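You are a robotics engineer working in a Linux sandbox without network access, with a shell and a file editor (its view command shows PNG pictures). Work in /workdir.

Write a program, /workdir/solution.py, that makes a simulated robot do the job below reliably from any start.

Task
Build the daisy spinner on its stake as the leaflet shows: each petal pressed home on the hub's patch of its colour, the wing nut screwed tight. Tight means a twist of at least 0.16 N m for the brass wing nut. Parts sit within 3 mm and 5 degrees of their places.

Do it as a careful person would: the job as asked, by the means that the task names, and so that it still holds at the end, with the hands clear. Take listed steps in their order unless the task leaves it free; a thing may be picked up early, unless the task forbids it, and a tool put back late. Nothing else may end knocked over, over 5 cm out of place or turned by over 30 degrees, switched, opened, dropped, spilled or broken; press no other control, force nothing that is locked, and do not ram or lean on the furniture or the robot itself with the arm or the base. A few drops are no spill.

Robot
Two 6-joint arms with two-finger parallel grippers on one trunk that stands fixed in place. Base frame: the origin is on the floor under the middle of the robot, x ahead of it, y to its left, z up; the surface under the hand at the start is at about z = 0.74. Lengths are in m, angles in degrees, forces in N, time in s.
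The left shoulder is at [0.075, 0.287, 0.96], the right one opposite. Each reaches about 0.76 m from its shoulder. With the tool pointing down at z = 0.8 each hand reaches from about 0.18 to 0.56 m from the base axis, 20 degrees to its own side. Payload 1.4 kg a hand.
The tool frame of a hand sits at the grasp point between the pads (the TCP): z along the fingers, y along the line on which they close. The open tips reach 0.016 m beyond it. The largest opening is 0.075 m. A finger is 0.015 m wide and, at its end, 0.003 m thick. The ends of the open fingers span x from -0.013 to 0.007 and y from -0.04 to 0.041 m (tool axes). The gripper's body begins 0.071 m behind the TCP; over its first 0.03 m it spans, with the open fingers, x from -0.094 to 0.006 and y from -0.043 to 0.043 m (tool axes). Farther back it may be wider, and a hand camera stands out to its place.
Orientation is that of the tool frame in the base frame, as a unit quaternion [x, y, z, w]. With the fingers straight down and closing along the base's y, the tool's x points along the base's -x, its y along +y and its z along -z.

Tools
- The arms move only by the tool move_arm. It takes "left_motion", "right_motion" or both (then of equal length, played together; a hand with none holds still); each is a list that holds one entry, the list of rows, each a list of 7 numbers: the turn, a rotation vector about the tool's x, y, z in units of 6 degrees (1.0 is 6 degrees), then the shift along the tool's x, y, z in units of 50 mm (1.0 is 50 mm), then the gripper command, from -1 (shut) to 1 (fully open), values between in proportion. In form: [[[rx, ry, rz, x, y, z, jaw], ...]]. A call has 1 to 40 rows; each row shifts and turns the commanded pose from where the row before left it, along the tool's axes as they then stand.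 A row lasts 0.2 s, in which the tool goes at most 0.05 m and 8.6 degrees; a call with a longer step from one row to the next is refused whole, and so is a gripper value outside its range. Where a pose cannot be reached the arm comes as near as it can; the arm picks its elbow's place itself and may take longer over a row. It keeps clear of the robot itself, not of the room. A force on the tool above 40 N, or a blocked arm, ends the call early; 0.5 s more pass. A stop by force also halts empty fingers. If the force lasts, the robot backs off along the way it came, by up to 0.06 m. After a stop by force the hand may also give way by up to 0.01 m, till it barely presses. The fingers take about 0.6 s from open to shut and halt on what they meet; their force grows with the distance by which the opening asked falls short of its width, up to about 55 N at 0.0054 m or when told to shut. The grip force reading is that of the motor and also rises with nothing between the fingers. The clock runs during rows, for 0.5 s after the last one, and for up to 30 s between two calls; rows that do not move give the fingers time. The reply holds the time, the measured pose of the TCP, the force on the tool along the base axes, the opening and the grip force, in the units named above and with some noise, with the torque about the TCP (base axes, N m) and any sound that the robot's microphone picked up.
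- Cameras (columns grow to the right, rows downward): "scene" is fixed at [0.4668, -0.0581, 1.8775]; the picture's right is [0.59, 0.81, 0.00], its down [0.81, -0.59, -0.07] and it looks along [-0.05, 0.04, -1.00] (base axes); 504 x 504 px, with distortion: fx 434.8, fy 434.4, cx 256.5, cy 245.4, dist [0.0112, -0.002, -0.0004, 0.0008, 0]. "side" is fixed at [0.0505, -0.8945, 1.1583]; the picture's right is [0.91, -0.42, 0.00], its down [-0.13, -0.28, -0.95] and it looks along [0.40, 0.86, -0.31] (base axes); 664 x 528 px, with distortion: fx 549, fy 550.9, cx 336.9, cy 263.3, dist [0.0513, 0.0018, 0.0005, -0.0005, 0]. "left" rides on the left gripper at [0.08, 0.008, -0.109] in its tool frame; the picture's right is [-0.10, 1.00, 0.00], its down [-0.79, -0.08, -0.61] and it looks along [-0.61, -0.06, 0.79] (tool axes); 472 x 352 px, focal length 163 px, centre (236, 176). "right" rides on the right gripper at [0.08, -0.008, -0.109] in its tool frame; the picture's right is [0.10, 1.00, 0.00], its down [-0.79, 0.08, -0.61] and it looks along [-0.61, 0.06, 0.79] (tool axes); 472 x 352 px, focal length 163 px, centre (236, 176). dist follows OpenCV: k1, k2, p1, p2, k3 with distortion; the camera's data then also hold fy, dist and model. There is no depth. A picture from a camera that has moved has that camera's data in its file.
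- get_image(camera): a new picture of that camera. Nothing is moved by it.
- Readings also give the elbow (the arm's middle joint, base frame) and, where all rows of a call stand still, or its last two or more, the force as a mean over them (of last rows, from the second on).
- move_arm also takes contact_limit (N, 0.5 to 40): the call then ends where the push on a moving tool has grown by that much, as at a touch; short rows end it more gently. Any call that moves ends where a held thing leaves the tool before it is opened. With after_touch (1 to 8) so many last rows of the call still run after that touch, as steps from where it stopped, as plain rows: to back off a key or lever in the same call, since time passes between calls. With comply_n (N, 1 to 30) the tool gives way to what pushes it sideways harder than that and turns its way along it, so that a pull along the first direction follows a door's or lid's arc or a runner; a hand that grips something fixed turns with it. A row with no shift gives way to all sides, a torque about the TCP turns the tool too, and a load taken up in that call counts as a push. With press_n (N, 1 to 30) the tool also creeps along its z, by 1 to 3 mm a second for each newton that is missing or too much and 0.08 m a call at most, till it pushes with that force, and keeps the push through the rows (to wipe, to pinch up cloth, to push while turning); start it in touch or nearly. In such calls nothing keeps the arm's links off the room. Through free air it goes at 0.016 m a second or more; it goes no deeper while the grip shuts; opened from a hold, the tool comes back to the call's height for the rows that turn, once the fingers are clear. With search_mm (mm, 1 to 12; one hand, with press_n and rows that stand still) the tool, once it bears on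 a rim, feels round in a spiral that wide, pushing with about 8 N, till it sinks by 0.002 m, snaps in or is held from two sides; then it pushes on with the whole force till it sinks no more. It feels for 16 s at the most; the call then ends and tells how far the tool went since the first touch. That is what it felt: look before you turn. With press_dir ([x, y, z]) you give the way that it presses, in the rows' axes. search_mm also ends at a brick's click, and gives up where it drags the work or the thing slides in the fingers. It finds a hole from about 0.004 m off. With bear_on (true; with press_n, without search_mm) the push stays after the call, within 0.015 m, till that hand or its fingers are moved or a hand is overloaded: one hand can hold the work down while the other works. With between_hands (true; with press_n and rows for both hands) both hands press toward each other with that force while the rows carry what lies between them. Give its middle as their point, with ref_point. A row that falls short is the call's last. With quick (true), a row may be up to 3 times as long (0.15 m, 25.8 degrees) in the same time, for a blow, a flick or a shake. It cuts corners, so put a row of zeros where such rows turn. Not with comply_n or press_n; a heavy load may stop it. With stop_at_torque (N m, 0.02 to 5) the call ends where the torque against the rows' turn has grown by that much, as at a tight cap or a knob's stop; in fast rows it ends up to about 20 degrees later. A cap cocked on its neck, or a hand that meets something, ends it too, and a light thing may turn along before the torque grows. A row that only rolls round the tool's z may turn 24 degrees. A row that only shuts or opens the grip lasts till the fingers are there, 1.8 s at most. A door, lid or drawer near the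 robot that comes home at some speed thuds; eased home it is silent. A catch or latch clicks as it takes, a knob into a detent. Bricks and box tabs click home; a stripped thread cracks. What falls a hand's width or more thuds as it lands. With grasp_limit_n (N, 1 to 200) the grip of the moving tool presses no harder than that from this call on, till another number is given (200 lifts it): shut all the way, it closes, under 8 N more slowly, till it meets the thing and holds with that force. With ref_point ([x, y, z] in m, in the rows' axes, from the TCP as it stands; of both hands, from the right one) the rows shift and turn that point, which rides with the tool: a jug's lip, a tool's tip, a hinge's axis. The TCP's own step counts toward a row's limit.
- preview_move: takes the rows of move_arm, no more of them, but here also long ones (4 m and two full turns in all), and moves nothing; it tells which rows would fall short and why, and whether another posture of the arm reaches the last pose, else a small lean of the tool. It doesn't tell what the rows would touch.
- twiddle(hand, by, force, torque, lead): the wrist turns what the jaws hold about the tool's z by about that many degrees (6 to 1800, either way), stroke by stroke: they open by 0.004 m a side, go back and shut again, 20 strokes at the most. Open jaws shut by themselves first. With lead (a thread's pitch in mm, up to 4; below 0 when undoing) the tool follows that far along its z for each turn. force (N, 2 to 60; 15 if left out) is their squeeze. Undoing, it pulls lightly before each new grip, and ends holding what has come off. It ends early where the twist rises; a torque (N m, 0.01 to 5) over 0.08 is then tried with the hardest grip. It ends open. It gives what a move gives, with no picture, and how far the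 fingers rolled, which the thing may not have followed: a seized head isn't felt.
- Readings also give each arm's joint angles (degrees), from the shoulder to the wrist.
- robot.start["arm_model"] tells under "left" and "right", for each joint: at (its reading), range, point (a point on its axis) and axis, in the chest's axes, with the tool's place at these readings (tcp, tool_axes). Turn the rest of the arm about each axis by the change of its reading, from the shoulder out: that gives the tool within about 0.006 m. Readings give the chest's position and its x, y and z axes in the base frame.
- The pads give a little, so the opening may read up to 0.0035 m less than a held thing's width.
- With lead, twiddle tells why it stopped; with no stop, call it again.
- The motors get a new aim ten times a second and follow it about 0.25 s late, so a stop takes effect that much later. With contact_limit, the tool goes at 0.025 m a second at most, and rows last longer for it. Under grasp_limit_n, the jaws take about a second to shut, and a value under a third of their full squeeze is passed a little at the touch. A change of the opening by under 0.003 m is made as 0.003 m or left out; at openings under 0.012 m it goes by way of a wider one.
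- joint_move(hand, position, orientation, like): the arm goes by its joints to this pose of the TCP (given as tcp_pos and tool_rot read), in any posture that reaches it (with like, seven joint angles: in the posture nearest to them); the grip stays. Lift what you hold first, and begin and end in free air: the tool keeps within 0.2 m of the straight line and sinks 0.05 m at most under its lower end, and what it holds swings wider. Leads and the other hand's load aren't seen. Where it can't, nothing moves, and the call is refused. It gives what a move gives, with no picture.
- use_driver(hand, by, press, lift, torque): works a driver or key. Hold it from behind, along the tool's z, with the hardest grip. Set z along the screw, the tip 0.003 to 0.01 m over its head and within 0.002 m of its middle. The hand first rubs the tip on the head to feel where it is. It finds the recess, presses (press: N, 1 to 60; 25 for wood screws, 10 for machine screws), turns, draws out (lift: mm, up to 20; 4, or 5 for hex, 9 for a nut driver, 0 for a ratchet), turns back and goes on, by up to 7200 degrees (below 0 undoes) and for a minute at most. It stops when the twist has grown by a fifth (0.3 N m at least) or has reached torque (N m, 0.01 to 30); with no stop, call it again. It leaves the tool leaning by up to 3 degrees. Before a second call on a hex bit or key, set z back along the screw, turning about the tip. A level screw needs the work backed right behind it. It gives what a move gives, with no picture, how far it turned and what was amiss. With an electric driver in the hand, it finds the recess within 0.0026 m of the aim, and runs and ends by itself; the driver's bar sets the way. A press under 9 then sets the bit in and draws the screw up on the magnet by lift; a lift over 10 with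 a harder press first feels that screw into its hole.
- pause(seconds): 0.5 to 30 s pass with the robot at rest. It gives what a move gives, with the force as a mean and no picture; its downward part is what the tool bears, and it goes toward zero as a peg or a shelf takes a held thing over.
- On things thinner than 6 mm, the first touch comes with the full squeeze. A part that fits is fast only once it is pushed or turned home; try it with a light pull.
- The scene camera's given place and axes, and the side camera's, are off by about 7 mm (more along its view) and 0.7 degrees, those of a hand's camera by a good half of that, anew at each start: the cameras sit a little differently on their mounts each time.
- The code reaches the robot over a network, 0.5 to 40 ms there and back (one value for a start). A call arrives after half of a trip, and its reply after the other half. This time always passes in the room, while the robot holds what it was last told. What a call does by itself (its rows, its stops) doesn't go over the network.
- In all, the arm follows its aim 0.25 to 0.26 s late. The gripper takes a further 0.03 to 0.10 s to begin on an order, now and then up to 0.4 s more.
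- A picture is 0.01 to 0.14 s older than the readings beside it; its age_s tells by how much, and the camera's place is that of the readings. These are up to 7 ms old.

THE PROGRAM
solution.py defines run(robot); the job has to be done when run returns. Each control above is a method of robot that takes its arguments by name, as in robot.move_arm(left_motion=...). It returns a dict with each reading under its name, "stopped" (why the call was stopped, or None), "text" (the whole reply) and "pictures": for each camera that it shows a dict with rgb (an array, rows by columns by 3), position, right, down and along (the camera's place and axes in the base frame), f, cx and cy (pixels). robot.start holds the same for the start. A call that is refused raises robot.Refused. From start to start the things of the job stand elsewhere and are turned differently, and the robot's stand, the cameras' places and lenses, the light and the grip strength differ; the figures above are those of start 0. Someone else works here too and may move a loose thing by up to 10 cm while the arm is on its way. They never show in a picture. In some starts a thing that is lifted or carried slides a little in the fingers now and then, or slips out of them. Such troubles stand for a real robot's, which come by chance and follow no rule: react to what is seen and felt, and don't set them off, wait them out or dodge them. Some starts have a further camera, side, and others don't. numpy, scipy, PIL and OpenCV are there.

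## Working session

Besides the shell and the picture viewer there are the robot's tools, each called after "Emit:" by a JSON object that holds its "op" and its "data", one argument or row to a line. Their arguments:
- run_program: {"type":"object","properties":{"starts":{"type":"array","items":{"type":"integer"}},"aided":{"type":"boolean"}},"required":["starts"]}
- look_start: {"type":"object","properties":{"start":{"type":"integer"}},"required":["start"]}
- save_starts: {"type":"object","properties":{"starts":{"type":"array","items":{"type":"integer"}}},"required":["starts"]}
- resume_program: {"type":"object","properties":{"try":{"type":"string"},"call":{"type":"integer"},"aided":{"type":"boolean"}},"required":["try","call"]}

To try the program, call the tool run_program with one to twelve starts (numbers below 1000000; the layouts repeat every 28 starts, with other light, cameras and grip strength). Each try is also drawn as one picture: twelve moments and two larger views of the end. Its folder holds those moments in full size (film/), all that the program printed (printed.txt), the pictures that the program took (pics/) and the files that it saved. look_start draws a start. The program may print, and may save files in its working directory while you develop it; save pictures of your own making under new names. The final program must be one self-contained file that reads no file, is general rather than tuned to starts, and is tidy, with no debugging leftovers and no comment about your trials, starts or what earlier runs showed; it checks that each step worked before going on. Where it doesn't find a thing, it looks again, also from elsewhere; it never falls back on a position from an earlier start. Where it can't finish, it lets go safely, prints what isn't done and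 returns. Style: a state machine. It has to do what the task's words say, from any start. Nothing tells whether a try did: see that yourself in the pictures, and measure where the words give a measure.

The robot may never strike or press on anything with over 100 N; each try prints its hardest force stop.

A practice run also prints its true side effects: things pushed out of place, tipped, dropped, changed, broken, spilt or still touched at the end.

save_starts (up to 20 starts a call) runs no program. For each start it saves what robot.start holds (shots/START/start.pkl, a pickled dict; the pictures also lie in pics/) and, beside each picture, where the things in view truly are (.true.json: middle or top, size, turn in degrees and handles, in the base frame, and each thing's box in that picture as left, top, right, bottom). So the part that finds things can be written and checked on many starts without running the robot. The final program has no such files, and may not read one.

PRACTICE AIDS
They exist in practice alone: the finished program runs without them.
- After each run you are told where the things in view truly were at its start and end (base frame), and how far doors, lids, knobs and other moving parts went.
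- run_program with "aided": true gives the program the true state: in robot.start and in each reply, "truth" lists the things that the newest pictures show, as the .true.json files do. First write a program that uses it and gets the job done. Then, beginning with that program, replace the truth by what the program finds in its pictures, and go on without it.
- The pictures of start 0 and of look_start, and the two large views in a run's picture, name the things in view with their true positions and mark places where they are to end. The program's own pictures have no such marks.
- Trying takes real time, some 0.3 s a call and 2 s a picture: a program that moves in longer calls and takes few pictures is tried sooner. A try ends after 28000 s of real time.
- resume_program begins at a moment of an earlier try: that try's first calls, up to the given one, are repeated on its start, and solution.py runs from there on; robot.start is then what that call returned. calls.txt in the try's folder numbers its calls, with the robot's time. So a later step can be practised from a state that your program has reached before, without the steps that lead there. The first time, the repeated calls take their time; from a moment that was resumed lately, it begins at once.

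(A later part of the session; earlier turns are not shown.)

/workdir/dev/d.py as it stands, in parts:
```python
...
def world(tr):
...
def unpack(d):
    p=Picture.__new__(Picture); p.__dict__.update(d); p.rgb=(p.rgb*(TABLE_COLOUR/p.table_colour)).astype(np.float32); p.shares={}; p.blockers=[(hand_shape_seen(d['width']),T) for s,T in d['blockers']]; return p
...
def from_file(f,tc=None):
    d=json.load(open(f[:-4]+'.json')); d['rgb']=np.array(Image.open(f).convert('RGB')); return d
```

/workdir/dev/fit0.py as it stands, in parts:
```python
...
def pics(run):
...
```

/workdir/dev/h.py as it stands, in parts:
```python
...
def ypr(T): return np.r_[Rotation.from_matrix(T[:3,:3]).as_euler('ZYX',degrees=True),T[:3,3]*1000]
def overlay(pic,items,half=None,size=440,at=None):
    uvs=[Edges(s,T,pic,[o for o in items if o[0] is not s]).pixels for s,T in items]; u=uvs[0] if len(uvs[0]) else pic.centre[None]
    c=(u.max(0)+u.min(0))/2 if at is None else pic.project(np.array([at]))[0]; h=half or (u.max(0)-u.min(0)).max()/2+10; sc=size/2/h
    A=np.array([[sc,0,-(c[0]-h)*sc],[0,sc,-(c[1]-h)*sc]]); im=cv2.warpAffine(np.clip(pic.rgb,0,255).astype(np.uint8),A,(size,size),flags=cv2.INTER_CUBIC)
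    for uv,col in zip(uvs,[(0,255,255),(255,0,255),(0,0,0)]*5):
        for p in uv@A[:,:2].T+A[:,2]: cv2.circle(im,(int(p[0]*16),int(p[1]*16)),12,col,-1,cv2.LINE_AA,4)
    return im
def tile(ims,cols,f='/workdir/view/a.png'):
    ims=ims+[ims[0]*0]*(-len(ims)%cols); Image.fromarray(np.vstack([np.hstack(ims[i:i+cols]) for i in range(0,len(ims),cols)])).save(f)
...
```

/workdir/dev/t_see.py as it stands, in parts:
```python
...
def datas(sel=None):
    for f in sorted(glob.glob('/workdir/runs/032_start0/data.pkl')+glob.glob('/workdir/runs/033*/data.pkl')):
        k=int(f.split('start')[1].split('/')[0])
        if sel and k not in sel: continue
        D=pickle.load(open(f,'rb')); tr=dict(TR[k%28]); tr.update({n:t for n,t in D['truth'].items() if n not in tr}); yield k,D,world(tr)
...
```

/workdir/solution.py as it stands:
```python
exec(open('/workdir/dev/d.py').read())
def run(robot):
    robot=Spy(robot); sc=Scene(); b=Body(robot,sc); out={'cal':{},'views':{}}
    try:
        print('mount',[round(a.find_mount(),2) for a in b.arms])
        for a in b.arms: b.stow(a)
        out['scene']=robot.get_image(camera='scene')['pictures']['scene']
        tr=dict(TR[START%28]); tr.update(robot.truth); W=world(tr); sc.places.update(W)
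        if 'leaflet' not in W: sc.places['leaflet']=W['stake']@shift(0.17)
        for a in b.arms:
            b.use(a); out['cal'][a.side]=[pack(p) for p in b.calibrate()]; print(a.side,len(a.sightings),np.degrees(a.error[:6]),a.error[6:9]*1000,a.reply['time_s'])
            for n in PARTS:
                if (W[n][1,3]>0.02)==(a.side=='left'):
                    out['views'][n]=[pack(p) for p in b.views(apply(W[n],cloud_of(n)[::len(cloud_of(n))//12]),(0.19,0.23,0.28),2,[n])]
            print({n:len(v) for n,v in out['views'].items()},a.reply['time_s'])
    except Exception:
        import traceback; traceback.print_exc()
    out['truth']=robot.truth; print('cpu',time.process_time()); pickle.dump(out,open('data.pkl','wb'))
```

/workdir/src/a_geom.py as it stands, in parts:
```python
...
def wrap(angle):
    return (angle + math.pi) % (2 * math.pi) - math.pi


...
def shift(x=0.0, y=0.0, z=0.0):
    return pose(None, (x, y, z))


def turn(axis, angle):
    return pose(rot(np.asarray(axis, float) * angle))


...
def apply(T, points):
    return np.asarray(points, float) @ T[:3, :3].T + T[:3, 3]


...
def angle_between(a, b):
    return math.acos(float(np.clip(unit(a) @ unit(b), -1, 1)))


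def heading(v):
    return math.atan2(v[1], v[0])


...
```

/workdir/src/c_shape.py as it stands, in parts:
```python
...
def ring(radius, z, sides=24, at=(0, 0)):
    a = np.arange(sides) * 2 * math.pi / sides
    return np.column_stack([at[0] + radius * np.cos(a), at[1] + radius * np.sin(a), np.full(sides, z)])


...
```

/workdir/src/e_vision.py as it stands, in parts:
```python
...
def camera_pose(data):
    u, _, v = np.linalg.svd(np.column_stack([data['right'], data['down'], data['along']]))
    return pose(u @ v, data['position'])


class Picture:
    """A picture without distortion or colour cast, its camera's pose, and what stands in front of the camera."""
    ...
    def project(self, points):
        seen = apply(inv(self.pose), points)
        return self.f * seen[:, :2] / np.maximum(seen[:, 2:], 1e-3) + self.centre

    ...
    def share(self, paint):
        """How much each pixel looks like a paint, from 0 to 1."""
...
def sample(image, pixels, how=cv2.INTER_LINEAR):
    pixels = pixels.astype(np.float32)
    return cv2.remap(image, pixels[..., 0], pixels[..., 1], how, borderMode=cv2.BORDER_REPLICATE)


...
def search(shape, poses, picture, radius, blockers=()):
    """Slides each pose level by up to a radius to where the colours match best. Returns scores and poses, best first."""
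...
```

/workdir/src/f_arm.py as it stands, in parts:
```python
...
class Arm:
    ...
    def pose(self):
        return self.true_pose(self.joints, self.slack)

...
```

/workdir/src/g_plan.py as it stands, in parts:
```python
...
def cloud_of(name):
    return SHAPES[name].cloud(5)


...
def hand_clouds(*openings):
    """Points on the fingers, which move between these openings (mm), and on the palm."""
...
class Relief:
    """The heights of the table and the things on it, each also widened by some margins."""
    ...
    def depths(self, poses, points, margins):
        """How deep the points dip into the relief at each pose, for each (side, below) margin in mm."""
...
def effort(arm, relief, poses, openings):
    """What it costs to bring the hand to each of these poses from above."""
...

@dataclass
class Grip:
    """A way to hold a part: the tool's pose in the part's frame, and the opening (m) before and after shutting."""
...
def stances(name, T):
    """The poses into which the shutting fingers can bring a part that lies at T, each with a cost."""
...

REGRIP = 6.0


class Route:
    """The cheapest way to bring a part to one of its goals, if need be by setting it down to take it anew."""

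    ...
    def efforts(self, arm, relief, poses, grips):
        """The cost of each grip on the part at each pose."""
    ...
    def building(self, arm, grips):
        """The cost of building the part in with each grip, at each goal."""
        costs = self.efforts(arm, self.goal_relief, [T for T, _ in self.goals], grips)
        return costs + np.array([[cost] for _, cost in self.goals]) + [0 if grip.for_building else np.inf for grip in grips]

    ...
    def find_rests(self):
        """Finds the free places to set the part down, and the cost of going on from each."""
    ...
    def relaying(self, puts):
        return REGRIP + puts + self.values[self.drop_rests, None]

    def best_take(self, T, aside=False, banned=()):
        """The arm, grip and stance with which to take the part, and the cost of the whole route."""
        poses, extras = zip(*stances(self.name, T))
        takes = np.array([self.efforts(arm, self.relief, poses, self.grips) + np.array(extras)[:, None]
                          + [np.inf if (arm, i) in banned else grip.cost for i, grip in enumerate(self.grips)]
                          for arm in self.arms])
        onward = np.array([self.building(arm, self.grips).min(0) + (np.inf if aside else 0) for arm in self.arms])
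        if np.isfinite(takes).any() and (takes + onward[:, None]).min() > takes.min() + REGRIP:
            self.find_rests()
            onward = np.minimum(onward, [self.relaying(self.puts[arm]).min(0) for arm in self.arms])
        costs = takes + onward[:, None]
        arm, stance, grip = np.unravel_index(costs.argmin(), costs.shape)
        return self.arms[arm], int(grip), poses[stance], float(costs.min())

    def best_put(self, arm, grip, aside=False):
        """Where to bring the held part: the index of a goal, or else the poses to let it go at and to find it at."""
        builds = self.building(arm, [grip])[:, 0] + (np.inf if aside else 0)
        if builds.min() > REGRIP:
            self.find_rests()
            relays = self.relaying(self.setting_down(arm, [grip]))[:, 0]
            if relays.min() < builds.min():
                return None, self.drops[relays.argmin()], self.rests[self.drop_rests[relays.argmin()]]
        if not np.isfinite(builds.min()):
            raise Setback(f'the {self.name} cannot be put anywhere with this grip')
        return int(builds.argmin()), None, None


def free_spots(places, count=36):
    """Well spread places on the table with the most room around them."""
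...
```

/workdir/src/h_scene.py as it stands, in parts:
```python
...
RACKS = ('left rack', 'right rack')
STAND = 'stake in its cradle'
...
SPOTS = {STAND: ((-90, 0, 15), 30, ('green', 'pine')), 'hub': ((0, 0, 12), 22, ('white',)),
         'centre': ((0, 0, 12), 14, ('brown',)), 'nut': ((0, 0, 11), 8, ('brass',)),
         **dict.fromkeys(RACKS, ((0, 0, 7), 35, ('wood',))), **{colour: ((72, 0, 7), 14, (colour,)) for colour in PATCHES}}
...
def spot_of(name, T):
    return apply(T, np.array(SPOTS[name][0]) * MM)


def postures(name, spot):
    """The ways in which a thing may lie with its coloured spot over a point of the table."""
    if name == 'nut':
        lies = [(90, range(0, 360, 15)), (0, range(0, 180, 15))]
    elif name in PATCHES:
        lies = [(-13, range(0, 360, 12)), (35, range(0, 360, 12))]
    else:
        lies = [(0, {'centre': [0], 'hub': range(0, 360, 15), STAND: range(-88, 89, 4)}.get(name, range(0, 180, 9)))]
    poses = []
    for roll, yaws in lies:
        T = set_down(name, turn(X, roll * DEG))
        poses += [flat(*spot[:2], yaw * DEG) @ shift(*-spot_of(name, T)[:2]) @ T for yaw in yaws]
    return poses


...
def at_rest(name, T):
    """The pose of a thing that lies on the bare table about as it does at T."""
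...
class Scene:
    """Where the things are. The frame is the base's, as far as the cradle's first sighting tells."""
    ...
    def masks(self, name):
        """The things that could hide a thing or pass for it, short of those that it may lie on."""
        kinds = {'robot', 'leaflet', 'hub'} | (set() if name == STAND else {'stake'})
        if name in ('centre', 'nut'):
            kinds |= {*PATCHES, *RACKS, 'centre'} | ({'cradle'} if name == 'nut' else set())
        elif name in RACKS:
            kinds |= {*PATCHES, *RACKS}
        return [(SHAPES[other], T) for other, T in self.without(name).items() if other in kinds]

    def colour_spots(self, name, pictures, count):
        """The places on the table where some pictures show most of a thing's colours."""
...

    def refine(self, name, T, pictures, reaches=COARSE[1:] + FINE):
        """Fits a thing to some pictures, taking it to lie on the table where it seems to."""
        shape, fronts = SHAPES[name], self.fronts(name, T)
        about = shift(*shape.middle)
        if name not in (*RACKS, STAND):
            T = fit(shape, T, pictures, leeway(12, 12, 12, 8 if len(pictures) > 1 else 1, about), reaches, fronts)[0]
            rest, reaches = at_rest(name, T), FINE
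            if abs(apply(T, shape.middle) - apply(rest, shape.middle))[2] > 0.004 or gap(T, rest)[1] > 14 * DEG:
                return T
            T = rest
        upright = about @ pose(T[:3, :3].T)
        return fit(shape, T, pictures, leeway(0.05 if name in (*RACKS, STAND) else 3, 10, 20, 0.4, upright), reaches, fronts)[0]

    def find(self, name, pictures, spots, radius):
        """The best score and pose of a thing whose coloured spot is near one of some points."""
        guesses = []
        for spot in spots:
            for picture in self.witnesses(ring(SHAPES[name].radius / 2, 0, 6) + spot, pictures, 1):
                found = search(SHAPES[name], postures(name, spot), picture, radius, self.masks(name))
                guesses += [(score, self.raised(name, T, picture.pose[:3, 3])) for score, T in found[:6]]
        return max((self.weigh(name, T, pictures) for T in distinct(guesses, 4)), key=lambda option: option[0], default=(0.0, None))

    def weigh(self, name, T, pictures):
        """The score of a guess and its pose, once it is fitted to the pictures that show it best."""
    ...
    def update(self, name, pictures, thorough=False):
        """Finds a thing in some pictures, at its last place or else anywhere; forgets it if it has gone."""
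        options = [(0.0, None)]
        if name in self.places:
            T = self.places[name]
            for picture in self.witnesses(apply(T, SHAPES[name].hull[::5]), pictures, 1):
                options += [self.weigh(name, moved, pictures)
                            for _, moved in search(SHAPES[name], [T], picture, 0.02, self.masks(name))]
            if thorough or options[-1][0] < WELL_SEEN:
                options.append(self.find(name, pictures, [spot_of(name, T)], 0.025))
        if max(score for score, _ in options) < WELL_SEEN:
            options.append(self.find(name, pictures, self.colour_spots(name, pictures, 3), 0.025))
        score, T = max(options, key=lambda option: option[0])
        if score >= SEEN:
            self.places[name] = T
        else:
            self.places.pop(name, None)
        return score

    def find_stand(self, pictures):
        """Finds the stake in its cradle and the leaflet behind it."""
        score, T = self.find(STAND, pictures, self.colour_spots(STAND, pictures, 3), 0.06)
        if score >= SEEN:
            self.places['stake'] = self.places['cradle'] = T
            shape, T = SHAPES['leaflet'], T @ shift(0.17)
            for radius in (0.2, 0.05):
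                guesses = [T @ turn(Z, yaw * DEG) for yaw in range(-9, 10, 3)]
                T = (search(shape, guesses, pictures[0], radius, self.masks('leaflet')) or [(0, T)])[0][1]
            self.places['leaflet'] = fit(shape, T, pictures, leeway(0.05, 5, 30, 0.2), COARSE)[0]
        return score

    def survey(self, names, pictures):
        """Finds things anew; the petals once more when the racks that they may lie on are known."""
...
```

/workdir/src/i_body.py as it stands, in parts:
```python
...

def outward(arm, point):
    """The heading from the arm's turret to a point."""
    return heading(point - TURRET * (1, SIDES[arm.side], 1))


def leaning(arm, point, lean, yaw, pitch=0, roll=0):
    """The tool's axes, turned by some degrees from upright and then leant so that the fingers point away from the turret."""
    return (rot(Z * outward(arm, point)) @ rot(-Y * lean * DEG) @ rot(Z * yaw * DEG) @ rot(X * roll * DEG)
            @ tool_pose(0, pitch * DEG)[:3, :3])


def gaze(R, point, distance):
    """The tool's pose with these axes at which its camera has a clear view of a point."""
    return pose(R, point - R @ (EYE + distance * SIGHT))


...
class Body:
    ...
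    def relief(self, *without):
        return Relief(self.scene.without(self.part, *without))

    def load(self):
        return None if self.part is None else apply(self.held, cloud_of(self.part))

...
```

```bash
cd /workdir; cat > dev/t7.py <<'E'
__name__='x'
exec(open('/workdir/dev/t_see.py').read())
ims=[]
for k,D,W in datas([0,47,32,33]):
    p=Picture(D['scene'],camera_pose(D['scene'])); sc=Scene()
    s=sc.find_stand([p]); sc.survey(LOOSE[:7],[p]); sc.update(RACKS[0],[p]); n=RACKS[1]
    sp=sc.colour_spots(n,[p],3); s=sc.update(n,[p]); T=sc.places.get(n); print(k,s,(apply(inv(T),sp)*1000).round())
    g=search(SHAPES[n],postures(n,sp[0]),p,0.025,sc.masks(n)); print([round(a,2) for a,_ in g[:3]])
    ims+=[overlay(p,[(SHAPES[n],T)],half=60,size=300),overlay(p,[(SHAPES[n],g[0][1])],half=60,size=300)]
    p.rgb=p.share('wood')[...,None]*np.ones(3,np.float32)*255; ims.append(overlay(p,[(SHAPES[n],T)],half=60,size=300))
tile(ims,6)
E
python3 dev/t7.py
```

```text
0 0.5194662004597882 [[ -10.   23.   12.]
 [-349.   -7.   12.]]
[0.43, 0.43, 0.4]
32 0.720506115256865 [[  7.   8.  12.]
 [425.  68.  12.]]
[0.79, 0.78, 0.74]
33 0.827991254161737 [[ -24.   -1.   12.]
 [-410.    6.   12.]
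 [-206. -154.   12.]]
[0.36, 0.36, 0.33]
47 0.5529437494886601 [[  -8.   25.   12.]
 [  -8.  -66.   12.]
 [-388.    1.   12.]]
[0.58, 0.56, 0.53]
```

View /workdir/view/a.png

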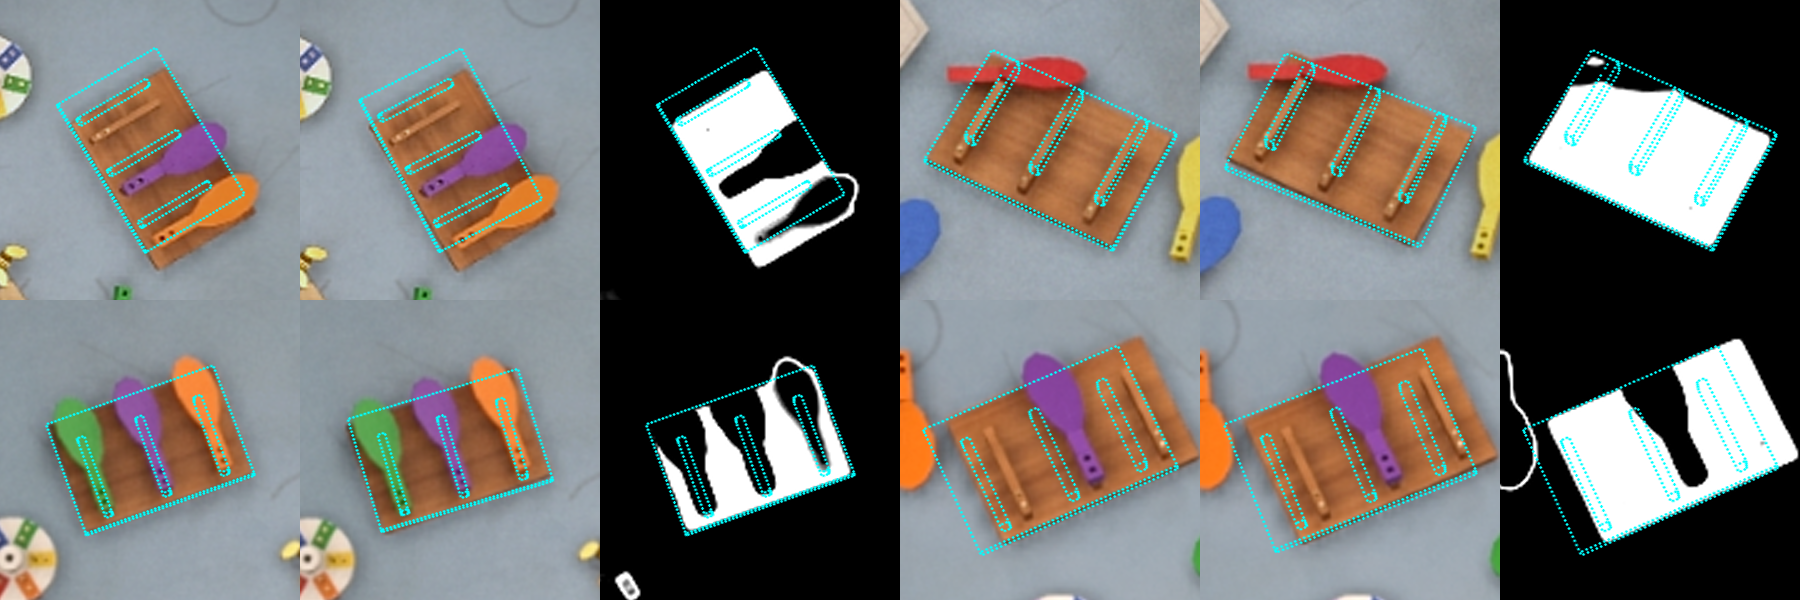

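```bash
cd /workdir; cat > dev/t8.py <<'E'
exec(open('/workdir/dev/d.py').read())
for k in range(28):
    W=world(TR[k]); print(k,[round(wrap(heading(W[r][:3,0])-heading(W['stake'][:3,0]))/DEG) for r in RACKS if r in W],round(heading(W['stake'][:3,0])/DEG),end=' | ')
E
python3 dev/t8.py; python3 - <<'E'
import pickle
TR=pickle.load(open('/workdir/dev/truths.pkl','rb'))
print()
for n,t in TR[0].items(): print(n,t['centre'],t.get('size'),t['yaw'],t['tilt'])
E
```

```text
0 [85, -87] 0 | 1 [90, -99] 0 | 2 [90, -92] 0 | 3 [85, -55] 0 | 4 [-84] -45 | 5 [57, -101] 0 | 6 [99, -83] 0 | 7 [89, -90] 45 | 8 [76, -74] 0 | 9 [79, -109] 0 | 10 [92, -69] 0 | 11 [85, -90] 0 | 12 [100, -94] 0 | 13 [108, -92] 0 | 14 [101, -92] 0 | 15 [66, -90] 0 | 16 [94, -99] 0 | 17 [87, -92] 0 | 18 [89, -81] 0 | 19 [83, -80] 0 | 20 [58, -86] 45 | 21 [109, -90] 0 | 22 [78, -83] 0 | 23 [89, -83] 0 | 24 [84, -90] 0 | 25 [90, -82] 0 | 26 [109, -92] 0 | 27 [110, -83] 0 | 
spinner hub [0.299, 0.151, 0.752] [0.088, 0.088, 0.024] -141.0 0
daisy centre [0.432, -0.106, 0.748] [0.056, 0.056, 0.016] 140.0 0
red petal [0.607, -0.091, 0.748] [0.122, 0.043, 0.025] 127.0 13
orange petal [0.548, 0.245, 0.771] [0.075, 0.11, 0.025] 25.0 0
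yellow petal [0.332, -0.228, 0.748] [0.075, 0.11, 0.025] 65.0 13
green petal [0.604, 0.093, 0.748] [0.122, 0.043, 0.025] 137.0 13
blue petal [0.646, -0.323, 0.748] [0.075, 0.11, 0.025] 137.0 13
purple petal [0.483, 0.251, 0.771] [0.075, 0.11, 0.025] 145.0 0
brass wing nut [0.469, 0.051, 0.748] [0.046, 0.017, 0.025] 112.0 90
spinner stake [0.408, 0.0, 0.787] [0.03, 0.265, 0.083] -90.0 0
right petal rack [0.517, -0.266, 0.754] [0.12, 0.18, 0.029] -87.0 0
left petal rack [0.484, 0.242, 0.754] [0.12, 0.18, 0.029] 85.0 0
```

```bash
cd /workdir; python3 - <<'E'
s=open('/workdir/src/h_scene.py').read()
s=s.replace("""    else:
        lies = [(0, {'centre': [0], 'hub': range(0, 360, 15), STAND: range(-88, 89, 4)}.get(name, range(0, 180, 9)))]
""","""    elif name in RACKS:
        lies = [(0, np.sign(spot[1]) * np.arange(9, 172, 9))]
    else:
        lies = [(0, {'centre': [0], 'hub': range(0, 360, 15), STAND: range(-88, 89, 4)}[name])]
""")
s=s.replace("def find(self, name, pictures, spots, radius):","def find(self, name, pictures, spots):")
s=s.replace("picture, radius, self.masks(name))\n                guesses +=","picture, max(0.025, 2 * MM * SPOTS[name][1]), self.masks(name))\n                guesses +=")
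s=s.replace("[spot_of(name, T)], 0.025)","[spot_of(name, T)])").replace("pictures, 3), 0.025)","pictures, 3))").replace("pictures, 3), 0.06)","pictures, 3))")
s=s.replace("""            if abs(apply(T, shape.middle) - apply(rest, shape.middle))[2] > 0.004 or gap(T, rest)[1] > 14 * DEG:
                return T
            T = rest
""","""            if not self.on_table(name, T):
                return T
            T = shift(z=(apply(T, shape.middle) - apply(rest, shape.middle))[2]) @ rest
""")
s=s.replace("""    def refine(self, name, T, pictures, reaches=COARSE[1:] + FINE):""","""    def on_table(self, name, T):
        \"\"\"Whether a thing that was measured at T rests on the table alone.\"\"\"
        rest, middle = at_rest(name, T), SHAPES[name].middle
        racks = Relief({rack: self.places[rack] for rack in RACKS if rack in self.places})
        return (apply(T, middle)[2] - apply(rest, middle)[2] < 0.009 and gap(T, rest)[1] < 14 * DEG
                and np.mean(racks.dips(apply(rest, cloud_of(name))) > 0.002) < 0.05)

    def refine(self, name, T, pictures, reaches=COARSE[1:] + FINE):""")
open('/workdir/src/h_scene.py','w').write(s)

s=open('/workdir/src/g_plan.py').read()
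a=s.index("    def best_take("); b=s.index("    def best_put(")
s=s[:a]+'''    def routes(self, poses, extras, aside, banned=()):
        """The cost of the whole route for each arm, each of these poses of the part and each grip."""
        takes = np.array([self.efforts(arm, self.relief, poses, self.grips) + np.array(extras)[:, None]
                          + [np.inf if (arm, i) in banned else grip.cost for i, grip in enumerate(self.grips)]
                          for arm in self.arms])
        onward = np.array([self.building(arm, self.grips).min(0) + (np.inf if aside else 0) for arm in self.arms])
        if np.isfinite(takes).any() and (takes + onward[:, None]).min() > takes.min() + REGRIP:
            self.find_rests()
            onward = np.minimum(onward, [self.relaying(self.puts[arm]).min(0) for arm in self.arms])
        return takes + onward[:, None]

    def best_take(self, T, aside, banned=()):
        """The cost of the whole route, and the arm, grip and stance with which to take the part."""
        poses, extras = zip(*stances(self.name, T))
        costs = self.routes(poses, extras, aside, banned)
        arm, stance, grip = np.unravel_index(costs.argmin(), costs.shape)
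        return float(costs.min()), self.arms[arm], int(grip), poses[stance]

    def touches(self, arm, T):
        """Poses in which the shut fingertips rest on the part, with their costs, best first."""
        poses, costs = [], []
        for *point, cost in TOUCHES['petal' if self.name in PATCHES else self.name]:
            point = apply(T, np.array(point) * MM)
            for lean in (-15, 0, 12, 24, 36, 46, 56):
                for yaw in (0, -45, 45, -90, 90):
                    poses.append(pose(leaning(arm, point, lean, yaw), point) @ shift(-0.7 * MM, 0, -TIP))
                    costs.append(cost + (lean / 45) ** 2 + abs(yaw) / 180)
        poses, costs = np.array(poses), np.array(costs)
        own = Relief({self.name: T})
        rise = own.depths(poses, hand_clouds(0)[0], ((0, 0),))[:, 0]
        tips = own.depths(poses, hand_clouds(0)[0][hand_clouds(0)[0][:, 2] > TIP - 2 * MM], ((0, 0),))[:, 0]
        poses[:, 2, 3] += rise
        costs += effort(arm, self.relief, poses, (0,)) + np.where(rise > tips + 0.5 * MM, np.inf, 0)
        return [(costs[k], poses[k]) for k in np.argsort(costs)[:4] if np.isfinite(costs[k])]

    def best_slide(self, T, aside):
        """The cost of the whole route, and the arm, its pose and the shift with which to drag the part to a better place."""
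        lengths = np.arange(0.01, 0.165, 0.01)
        shifts = np.array([[shift(*length * rot(Z * angle * DEG)[:, 0]) for length in lengths] for angle in range(0, 360, 20)])
        dips = self.relief.depths((shift(z=0.002) @ shifts @ T).reshape(-1, 4, 4), cloud_of(self.name), ((2, 0), (8, 0)))
        dips = dips.reshape(*shifts.shape[:2], 2) > 0
        ends = shifts[..., :2, 3] + apply(T, SHAPES[self.name].middle)[:2]
        values = np.where((np.cumsum(dips[..., 0], 1) > 0) | (ends[..., 0] < 0.2), np.inf, 0.3 * np.cumsum(dips[..., 1], 1) + 25 * lengths)
        values[:, ::2] = np.inf
        free = np.isfinite(values)
        best = (np.inf, None, None, None)
        touches = [(arm, *touch) for arm in self.arms for touch in self.touches(arm, T)]
        if touches and free.any():
            values[free] += self.routes(shifts[free] @ stances(self.name, T)[0][0], np.zeros(free.sum()), aside).min((0, 2))
            for arm, cost, tool in touches:
                along = effort(arm, self.relief, (shifts @ tool).reshape(-1, 4, 4), (0,)).reshape(values.shape)
                costs = REGRIP + cost + values + np.maximum.accumulate(along, 1)
                k = np.unravel_index(costs.argmin(), costs.shape)
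                if costs[k] < best[0]:
                    best = (float(costs[k]), arm, tool, shifts[k])
        return best

'''+s[b:]
s=s.replace("REGRIP = 6.0\n","""REGRIP = 6.0
# Points on each part (mm) where fingertips can press to drag it, and a cost for each.
TOUCHES = {'petal': ((22, 0, 11.5, 0), (58, 0, 8, 1), (85, 0, 8, 2)), 'nut': ((0, 0, 7, 0),), 'centre': ((0, 0, 16, 0),),
           'hub': ((0, 0, 24, 0), *((*point, 0.5) for point in ring(36, 12, 12)[1::2]))}
""")
t=open('/workdir/src/i_body.py').read()
a=t.index("def outward("); b=t.index("def gaze(")
s=s.replace("@dataclass\nclass Grip:",t[a:b]+"@dataclass\nclass Grip:"); t=t[:a]+t[b:]
open('/workdir/src/g_plan.py','w').write(s); open('/workdir/src/i_body.py','w').write(t)
E
cat > dev/t_plan3.py <<'E'
exec(open('/workdir/dev/d.py').read())
class FA(Arm):
    def __init__(s,side): s.side=side; s.error=USUAL_ERROR.copy()
ARMS=[FA(h) for h in SIDES]
SEAT=shift(0.0291,0,0.0118)
def goals_for(n,W):
    S=W['stake']; G={k:W[k] for k in ('robot','stake','cradle','leaflet') if k in W}
    if n in PATCHES: G['hub']=S@shift(z=0.036); return [(S@shift(z=0.036)@turn(Z,math.pi)@SEAT,0)],G
    z={'hub':0.036,'centre':0.06,'nut':0.089}[n]
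    if n!='hub': G['rotor']=S@shift(z=-0.008)
    return [(S@shift(z=z)@turn(Z,a*DEG),0) for a in range(0,360,15)],G
CASES={0:['nut'],5:['nut'],8:['nut','red'],2:['orange'],4:['orange'],9:['orange','red'],14:['orange'],15:['orange'],18:['orange'],10:['red'],23:['red'],11:['yellow'],12:['purple'],13:['centre'],19:['centre'],24:['hub'],27:['blue']}
if __name__=='__main__':
  for k,ns in CASES.items():
    W=world(TR[k]); spots=free_spots(W)
    for n in ns:
        t0=time.time(); g,G=goals_for(n,W); r=Route(n,ARMS,W,g,G,spots); c=r.best_take(W[n],False)[0]; c2,a,tool,S=r.best_slide(W[n],False)
        print(k,n,ypr(W[n]).round(),'take',c,'slide %.1f'%c2,*(() if a is None else (a.side,'lean %.0f'%(angle_between(tool[:3,2],-Z)/DEG),(apply(inv(W[n]),apply(tool,[0,0,TIP]))*1000).round(),(S[:2,3]*1000).round())),'%.1fs'%(time.time()-t0),flush=True)
E
python3 dev/t_plan3.py
```

```text
0 nut [112.   0.  90. 457.  46. 748.] take inf slide 19.0 left lean 12 [-1. 10.  7.] [-56.  21.] 2.8s
5 nut [-81.   0.  90. 570. 157. 748.] take inf slide 17.2 left lean 24 [ 0. 12.  6.] [-31.  26.] 2.6s
8 nut [-47.   0.  90. 677. 134. 748.] take inf slide 18.4 left lean 36 [ 0. 12.  6.] [-30.  52.] 2.7s
8 red [176.   0. -13. 443. -35. 741.] take inf slide 8.8 right lean 0 [21. -1. 13.] [-15. -13.] 0.2s
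2 orange [-142.    0.  -13.  611.  123.  741.] take inf slide 14.4 left lean 24 [22. -1. 16.] [-46.  39.] 0.1s
4 orange [-163.    0.  -13.  775.   -6.  741.] take inf slide 27.3 right lean 46 [85. -0. 12.] [-92. -77.] 1.5s
9 orange [-120.    0.  -13.  711.  422.  741.] take inf slide inf 0.1s
9 red [-122.    0.  -22.  662.   26.  741.] take inf slide inf 0.1s
14 orange [-135.    0.  -13.  717.  142.  741.] take inf slide inf 0.1s
15 orange [ 61.   0. -13. 671.  -4. 741.] take inf slide inf 0.1s
18 orange [-85.   0. -69. 547. 374. 753.] take inf slide inf 0.1s
10 red [-96.   0. -13. 596.  54. 741.] take inf slide inf 0.1s
23 red [ -79.    0.  -51.  534. -141.  751.] take inf slide inf 0.1s
11 yellow [  73.    0.  -50.  229. -201.  744.] take inf slide inf 0.1s
12 purple [-61.   0. -18. 607. 170. 742.] take inf slide inf 0.1s
13 centre [ 26.   0.   0. 247. -85. 740.] take 4.270664805123303 slide inf 0.2s
19 centre [155.   0.   0. 437. -62. 740.] take inf slide inf 0.1s
24 hub [ 86.   0.   0. 208. 193. 740.] take inf slide 7.1 left lean 15 [-1. -0. 26.] [ 15. -13.] 0.3s
27 blue [-121.    0.  -13.  675.  -64.  741.] take inf slide inf 0.1s
```

```bash
cd /workdir; cat > dev/t9.py <<'E'
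__name__='x'
exec(open('/workdir/dev/t_plan3.py').read())
ims=[]
for k,n in [(9,'orange'),(9,'red'),(14,'orange'),(15,'orange'),(18,'orange'),(10,'red'),(23,'red'),(11,'yellow'),(12,'purple'),(19,'centre'),(27,'blue'),(4,'orange')]:
    W=world(TR[k]); g,G=goals_for(n,W); r=Route(n,ARMS,W,g,G,[]); T=W[n]
    print(k,n,[len(r.touches(a,T)) for a in ARMS],(r.relief.depths(T[None],cloud_of(n),((0,0),(2,0),(4,0)))*1000).round(1))
    p=Picture(d:=from_file(f'/workdir/shots/{k}/pics/000_scene.png'),camera_pose(d))
    pts=np.stack(np.meshgrid(np.linspace(0.15,-0.15,300),np.linspace(0.15,-0.15,300),0,indexing='ij'),3)[:,:,0]+apply(T,SHAPES[n].middle)
    im=np.clip(sample(p.rgb,p.project(pts.reshape(-1,3)).reshape(300,300,2)),0,255).astype(np.uint8); cv2.putText(im,'%d %s'%(k,n),(2,14),0,0.5,(255,255,255)); ims.append(im)
tile(ims,6)
E
python3 dev/t9.py
```

```text
9 orange [4, 0] [[0.7 0.7 0.7]]
9 red [4, 4] [[6.4 7.4 9.7]]
14 orange [4, 0] [[0.7 0.7 0.7]]
15 orange [4, 1] [[0.7 0.7 0.7]]
18 orange [4, 0] [[1.1 1.1 1.1]]
10 red [4, 4] [[0.7 0.7 0.7]]
23 red [4, 4] [[2. 2. 2.]]
11 yellow [4, 4] [[2.2 3.8 4.2]]
12 purple [4, 4] [[5.2 6.7 6.7]]
19 centre [4, 4] [[19.5 19.6 19.7]]
27 blue [4, 4] [[0.7 0.7 4.3]]
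4 orange [1, 4] [[0.7 0.7 0.7]]
```

View /workdir/view/a.png

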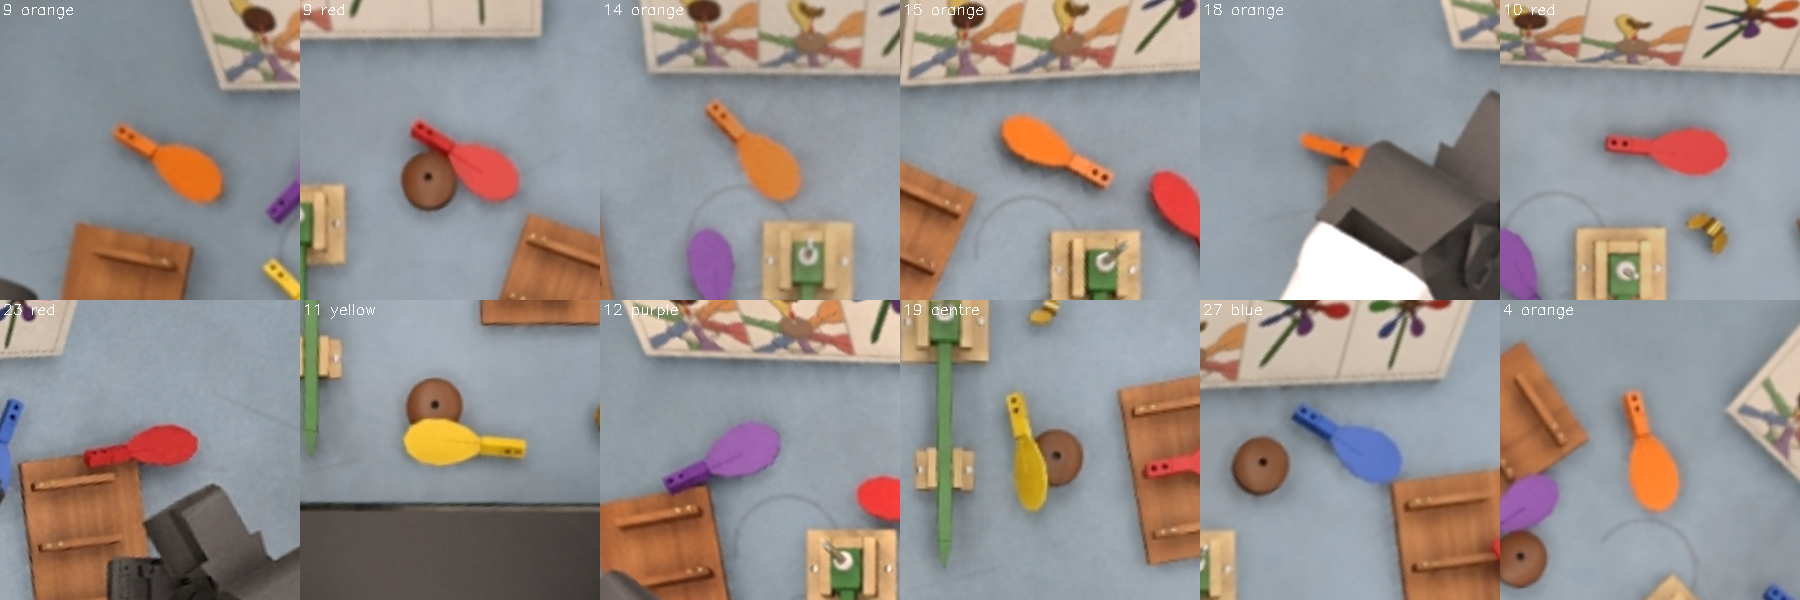

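```bash
cd /workdir; cat > dev/t10.py <<'E'
__name__='x'
exec(open('/workdir/dev/t_see.py').read())
for k in range(28):
    print(k,[(n.split()[0],t['tilt'],t['centre'][2]) for n,t in TR[k].items() if (n.endswith(' petal') and t['tilt'] not in (0,13)) or ('nut' in n and abs(t['tilt']-90)>1) or (('hub' in n or 'centre' in n) and t['tilt'])],end=' ')
print()
ims=[]
for (k,D,W),n in zip(datas([37,38,39,46,47,51]),['red','blue','yellow','orange','yellow','red']):
    sc=Scene(); sc.places.update(W); pics=[unpack(d) for d in D['views'][n]]; opts=[]
    for roll in range(-180,180,30):
        P=pose(rot(Z*heading(W[n][:3,0]))@rot(X*roll*DEG)); P[:3,3]=apply(W[n],SHAPES[n].middle)-P[:3,:3]@SHAPES[n].middle
        g=search(SHAPES[n],[P@turn(Z,0),],pics[0],0.02)
        opts.append(sc.weigh(n,g[0][1],pics))
    opts.sort(key=lambda o:-o[0]); print(k,n,[(round(s,2),ypr(T).round()[2]) for s,T in opts[:5]],ypr(opts[0][1]).round(),ypr(W[n]).round())
    ims+=[overlay(p,[(SHAPES[n],opts[0][1])],size=300) for p in pics]
tile(ims,6)
E
python3 dev/t10.py
```

```text
0 [] 1 [('red', 7, 0.749), ('purple', 22, 0.748)] 2 [('blue', 19, 0.749), ('purple', 17, 0.76)] 3 [('red', 23, 0.768)] 4 [('red', 53, 0.758)] 5 [('red', 5, 0.75), ('yellow', 47, 0.749)] 6 [('red', 25, 0.752), ('blue', 2, 0.763), ('purple', 11, 0.756)] 7 [('red', 17, 0.749)] 8 [('yellow', 16, 0.754), ('green', 23, 0.751), ('blue', 38, 0.75)] 9 [('red', 22, 0.748)] 10 [('green', 6, 0.75), ('blue', 50, 0.763)] 11 [('yellow', 50, 0.749), ('blue', 23, 0.749), ('purple', 17, 0.749)] 12 [('yellow', 16, 0.754), ('blue', 32, 0.749), ('purple', 18, 0.749)] 13 [('red', 50, 0.75), ('yellow', 9, 0.761)] 14 [('yellow', 4, 0.76), ('green', 28, 0.75), ('blue', 18, 0.75)] 15 [('green', 39, 0.749)] 16 [('blue', 25, 0.753)] 17 [('blue', 9, 0.757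), ('purple', 17, 0.755)] 18 [('orange', 69, 0.756), ('purple', 18, 0.749)] 19 [('yellow', 30, 0.758)] 20 [] 21 [('red', 9, 0.749), ('green', 32, 0.752), ('purple', 29, 0.749)] 22 [('blue', 37, 0.75)] 23 [('red', 51, 0.756)] 24 [('purple', 25, 0.751)] 25 [('yellow', 7, 0.749), ('blue', 25, 0.752)] 26 [('red', 24, 0.751), ('green', 9, 0.756), ('blue', 25, 0.752)] 27 [('red', 9, 0.756), ('green', 25, 0.751)] 
37 red [(0.74, np.float64(-20.0)), (0.74, np.float64(-20.0)), (0.72, np.float64(160.0)), (0.72, np.float64(159.0)), (0.71, np.float64(165.0))] [-122.    2.  -20.  662.   26.  748.] [-122.    0.  -22.  662.   26.  741.]
38 blue [(0.79, np.float64(-48.0)), (0.79, np.float64(-48.0)), (0.73, np.float64(-51.0)), (0.69, np.float64(132.0)), (0.69, np.float64(132.0))] [-102.   17.  -48.  453. -212.  774.] [ -84.    0.  -50.  436. -209.  758.]
39 yellow [(0.82, np.float64(-51.0)), (0.82, np.float64(-51.0)), (0.82, np.float64(-51.0)), (0.8, np.float64(-46.0)), (0.76, np.float64(129.0))] [  85.   -1.  -51.  237. -207.  748.] [  73.    0.  -50.  229. -201.  744.]
46 orange [(0.63, np.float64(-68.0)), (0.56, np.float64(110.0)), (0.39, np.float64(120.0)), (0.35, np.float64(-133.0)), (0.35, np.float64(-76.0))] [-109.   -4.  -68.  567.  374.  748.] [-85.   0. -69. 547. 374. 753.]
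47 yellow [(0.87, np.float64(27.0)), (0.87, np.float64(27.0)), (0.8, np.float64(-155.0)), (0.79, np.float64(-155.0)), (0.48, np.float64(63.0))] [-169.   -9.   27.  486.  -26.  744.] [-170.    0.  -30.  489.  -20.  752.]
51 red [(0.77, np.float64(-50.0)), (0.76, np.float64(-49.0)), (0.74, np.float64(-49.0)), (0.72, np.float64(133.0)), (0.72, np.float64(133.0))] [ -79.   10.  -50.  534. -142.  761.] [ -79.    0.  -51.  534. -141.  751.]
```

View /workdir/view/a.png

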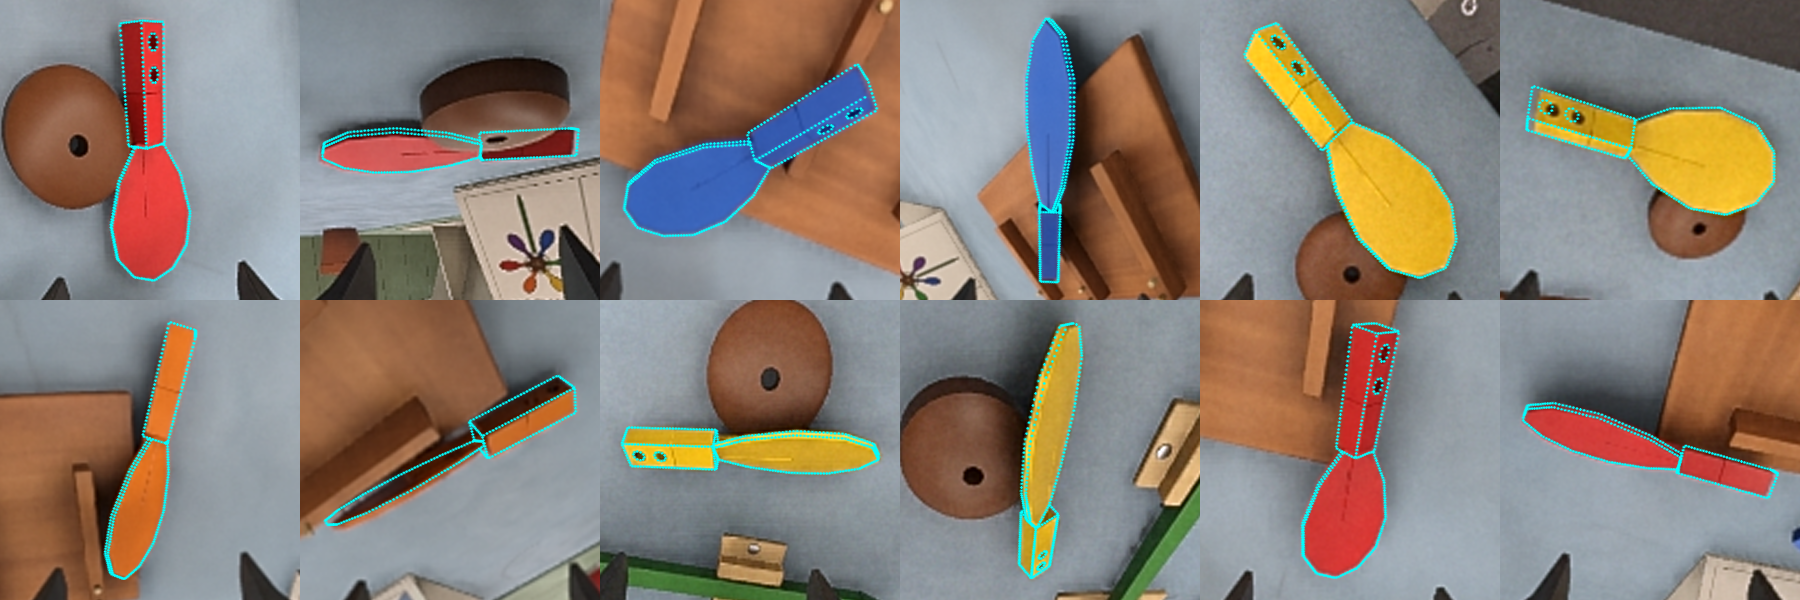

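```bash
cd /workdir
cat runs/028_start1/solution.py | tail -n +2; echo ------; cat runs/031_start1/solution.py | tail -n +2; echo -----; cat runs/024_start1/solution.py | tail -n +2 | head -40
```

```text
def run(robot):
    robot=Spy(robot); A,W=load('nuton',robot); a=A[W['side']]; c=W['c']; home=np.array([0.4755,0.05,TABLE])
    def T_(tag=''):
        p=a.look(); t=robot.truth; print('TRUTH',tag,[(t[n]['centre'],t[n]['yaw'],t[n]['tilt']) for n in ('brass wing nut','spinner stake','daisy centre','spinner hub') if n in t],'F',a.force,'M',a.moment); return p
    try:
        rad=radial(a,c); P=20*DEG; z=0.0837; wings=heading(W['nut'][:3,0]); ys=np.arange(115,-116,-5)*DEG+rad
        def at(y,p,dz=0): return tool_pose(y,P,p+(z+0.007+dz)*Z)
        a.opening=0.06; now=None
        for i in range(24):
            ok=room(a.solve(np.array([at(y,c) for y in ys])))>3*DEG; hi,lo=ys[ok].max(),ys[ok].min()
            wings=wrap(wings)
            opts=[(wings+k*90*DEG+o*DEG,k%2) for k in range(-8,9) for o in ((0,) if k%2 else (0,10,-10,20,-20))]
            y0,tips=max([o for o in opts if o[0]<=hi],key=lambda o:o[0])
            if now is None: go(a,W,at(y0,c,0.03)); a.move(at(y0,c),0.04)
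            else: a.follow([a.solve(at(y,c)) for y in np.linspace(now,y0,2+int(abs(y0-now)/(7.5*DEG)))[1:]])
            pic=a.look(); N=pose(rot(Z*wings),c+z*Z); N,_=fit(NUT,N,[pic],leeway(1,6,2,0.5),(4,)+FINE); W['centre'],_=fit(CENTRE,W['centre'],[pic],leeway(1,1,3,0.3),(4,)+FINE,[(NUT,N)]); keep('s%d'%i,pic,a,[('nut',N),('centre',W['centre'])])
            N2,_=fit(NUT,N,[pic],leeway(1,6,2,3),FINE); print('   seen gap',tw(inv(W['centre'])@N2)[3:])
            d=wrap(heading(N[:3,0])-wings); wings+=d; c[:2]=W['centre'][:2,3]
            if np.linalg.norm(at(y0,c)[:3,3]-a.pose[:3,3])>0.0015 or (tips and abs(d)>4*DEG): y0+=d; a.move(at(y0,c),0.03)
            if z<0.0775: save('nut%d'%i,robot,A,dict(W,c=c,z=z,P=P,y0=y0,lo=lo,wings=wings,tips=tips))
            a.grip(0,25); w=a.width; aim=c+np.clip(home-c,-0.001,0.001)
            steps=np.linspace(y0,lo,2+int(abs(y0-lo)/(6*DEG)))[1:]
            if z>=0.0775: a.follow([a.solve(at(y,aim,-0.0015)) for y in steps],free=False)
            else:
                for k in range(0,len(steps),2):
                    a.follow([a.solve(at(y,aim,-0.0015)) for y in steps[k:k+2]],free=False); y=steps[k:k+2][-1]
                    lag=wrap(heading(-a.pose[:3,0])-y); print('     n',robot.n,'y %.0f lag %.2f'%(np.degrees(y-rad),np.degrees(lag)),'M',a.moment,'F',a.force,'w %.1f'%(a.width*1000))
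                    if lag>1.8*DEG: T_('lag'); dump(); return
            now=heading(-a.pose[:3,0]); now=lo+wrap(now-lo); wings+=now-y0; z-=0.00125*(y0-now)/2/math.pi
            print(i,tips,'%.0f..%.0f d %.1f w %.1f %.1f wings %.0f z %.1f'%(np.degrees(y0-rad),np.degrees(now-rad),np.degrees(d),w*1000,a.width*1000,np.degrees(wrap(wings)),z*1000),(a.pose[:3,3]-at(lo,aim,-0.0015)[:3,3])*1000); T_(); a.grip(0.06)
    except Exception:
        import traceback; traceback.print_exc(); print(robot.last['text']); T_('end')
    dump()
------
def run(robot):
    robot=Spy(robot); A,W=load('nut11',robot); a=A[W['side']]; c=W['c']; z=W['z']; P=W['P']; wings=W['wings']; rad=radial(a,c)
    def T_(tag=''):
        p=a.look(); t=robot.truth; print('    ',tag,[(t[n]['centre'],t[n]['yaw'],t[n]['tilt']) for n in ('brass wing nut',) if n in t],t['daisy centre']['yaw'],t['spinner hub']['yaw']); return p
    try:
        def at(y,p,dz=0): return tool_pose(y,P,p+(z+0.007+dz)*Z)
        y0=W['y0']; a.grip(0,40)
        try: a.follow([a.solve(at(y,c,-0.0015)) for y in np.linspace(y0,y0-178*DEG,31)[1:]],free=False,stop_at_torque=0.15)
        except Setback as e: print(e)
        now=heading(-a.pose[:3,0]); print('turned',np.degrees(wrap(now-y0)),a.moment); T_(); a.grip(0.06); T_()
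        y1=rad+wrap(2*(robot.truth['brass wing nut']['yaw']*DEG-rad-40*DEG))/2+40*DEG; print(np.degrees(y1-rad))
        a.follow([a.solve(at(y,c)) for y in np.linspace(now,y1,24)[1:]]); a.move(at(y1,c),0.03); y0=y1
        a.grip(0,200); print(a.width,a.reply['left_grip_force']); T_()
        for k in range(1,30):
            y=y0-(4*k)*DEG
            a.follow([a.solve(at(y,c,-0.0015))]*2,free=False)
            lag=wrap(heading(-a.pose[:3,0])-y); print('y %.0f lag %.2f'%(np.degrees(y-y0),np.degrees(lag)),'M',a.moment,'F',a.force,'w %.1f'%(a.width*1000),end=''); T_()
            if a.moment[2]>1.2: break
        print(robot.last['text']); a.grip(0.06); a.move(shift(z=0.03)@a.pose); T_('end')
    except Exception:
        import traceback; traceback.print_exc(); T_('end')
    dump()
-----
def run(robot):
    robot=Spy(robot); A,W=load('nutover',robot); a=A[W['side']]; held=W['held']@shift(z=0.0035); c=W['c']
    def T_(tag=''):
        p=a.look(); t=robot.truth; print('TRUTH',tag,[(t[n]['centre'],t[n]['yaw'],t[n]['tilt']) for n in ('brass wing nut','spinner stake','daisy centre')],'F',a.force,'M',a.moment); return p
    try:
        rad=radial(a,c); h=W['h']
        def at(z,turned=0): return pose(rot(Z*(h-turned*DEG)),c+z*Z)@inv(held)
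        W['nut']=a.pose@held; see(a,W,['centre'],spread(1,1,2,1),'over',FINE); c[:2]=W['centre'][:2,3]; fine(a,at(0.095)); T_()
        for z in (0.086,0.078):
            a.move(at(z),0.01,free=False); print(z,(a.pose@held)[:3,3]*1000); keep('z',T_(),a,[('nut',a.pose@held)])
        a.grip(0.028); T_('open'); goto(a,shift(z=0.04)@a.pose); W['nut']=at(0.0837)@held; see(a,W,['centre','nut'],spread(2,8,2,2),'on'); T_('up'); save('nuton',robot,A,dict(W,c=c))
        lean=12*DEG
        def fork(yaw,z): return pose(rot(Z*rad)@rot(-Y*lean),c+z*Z)@tool_pose(yaw,0)@shift(0.003)
        for i in range(5):
            N=W['nut']; y0=(heading(N[:3,0])-rad); y0=y0-math.pi*math.ceil((y0-140*DEG)/math.pi); y0=min(y0,100*DEG); z=N[2,3]-TABLE-0.002+0.009; c[:2]=N[:2,3]
            go(a,W,fork(y0,z+0.035)); goto(a,fork(y0,z),0.04); n=int((y0+100*DEG)/(7*DEG))
            for part in np.array_split(np.linspace(y0,-100*DEG,n),3):
                a.follow([a.solve(fork(y,z)) for y in part],free=False); p=T_('yaw %.0f'%np.degrees(part[-1]+rad)); print('     ',tw(inv(fork(part[-1],z))@a.pose)); keep('s',p,a,[('centre',W['centre'])])
            a.follow(a.line(fork(-88*DEG,z),0.05)+a.line(fork(-88*DEG,z+0.035),0.06,fork(-88*DEG,z))); pic=a.look()
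            T=search(NUT,[N@turn(Z,k*DEG) for k in range(0,180,8)],pic,0.006)[0][1]; W['nut']=T; see(a,W,['centre','nut'],spread(2,8,2,2),'after'); T_('after')
    except Exception:
        import traceback; traceback.print_exc()
    dump()
```

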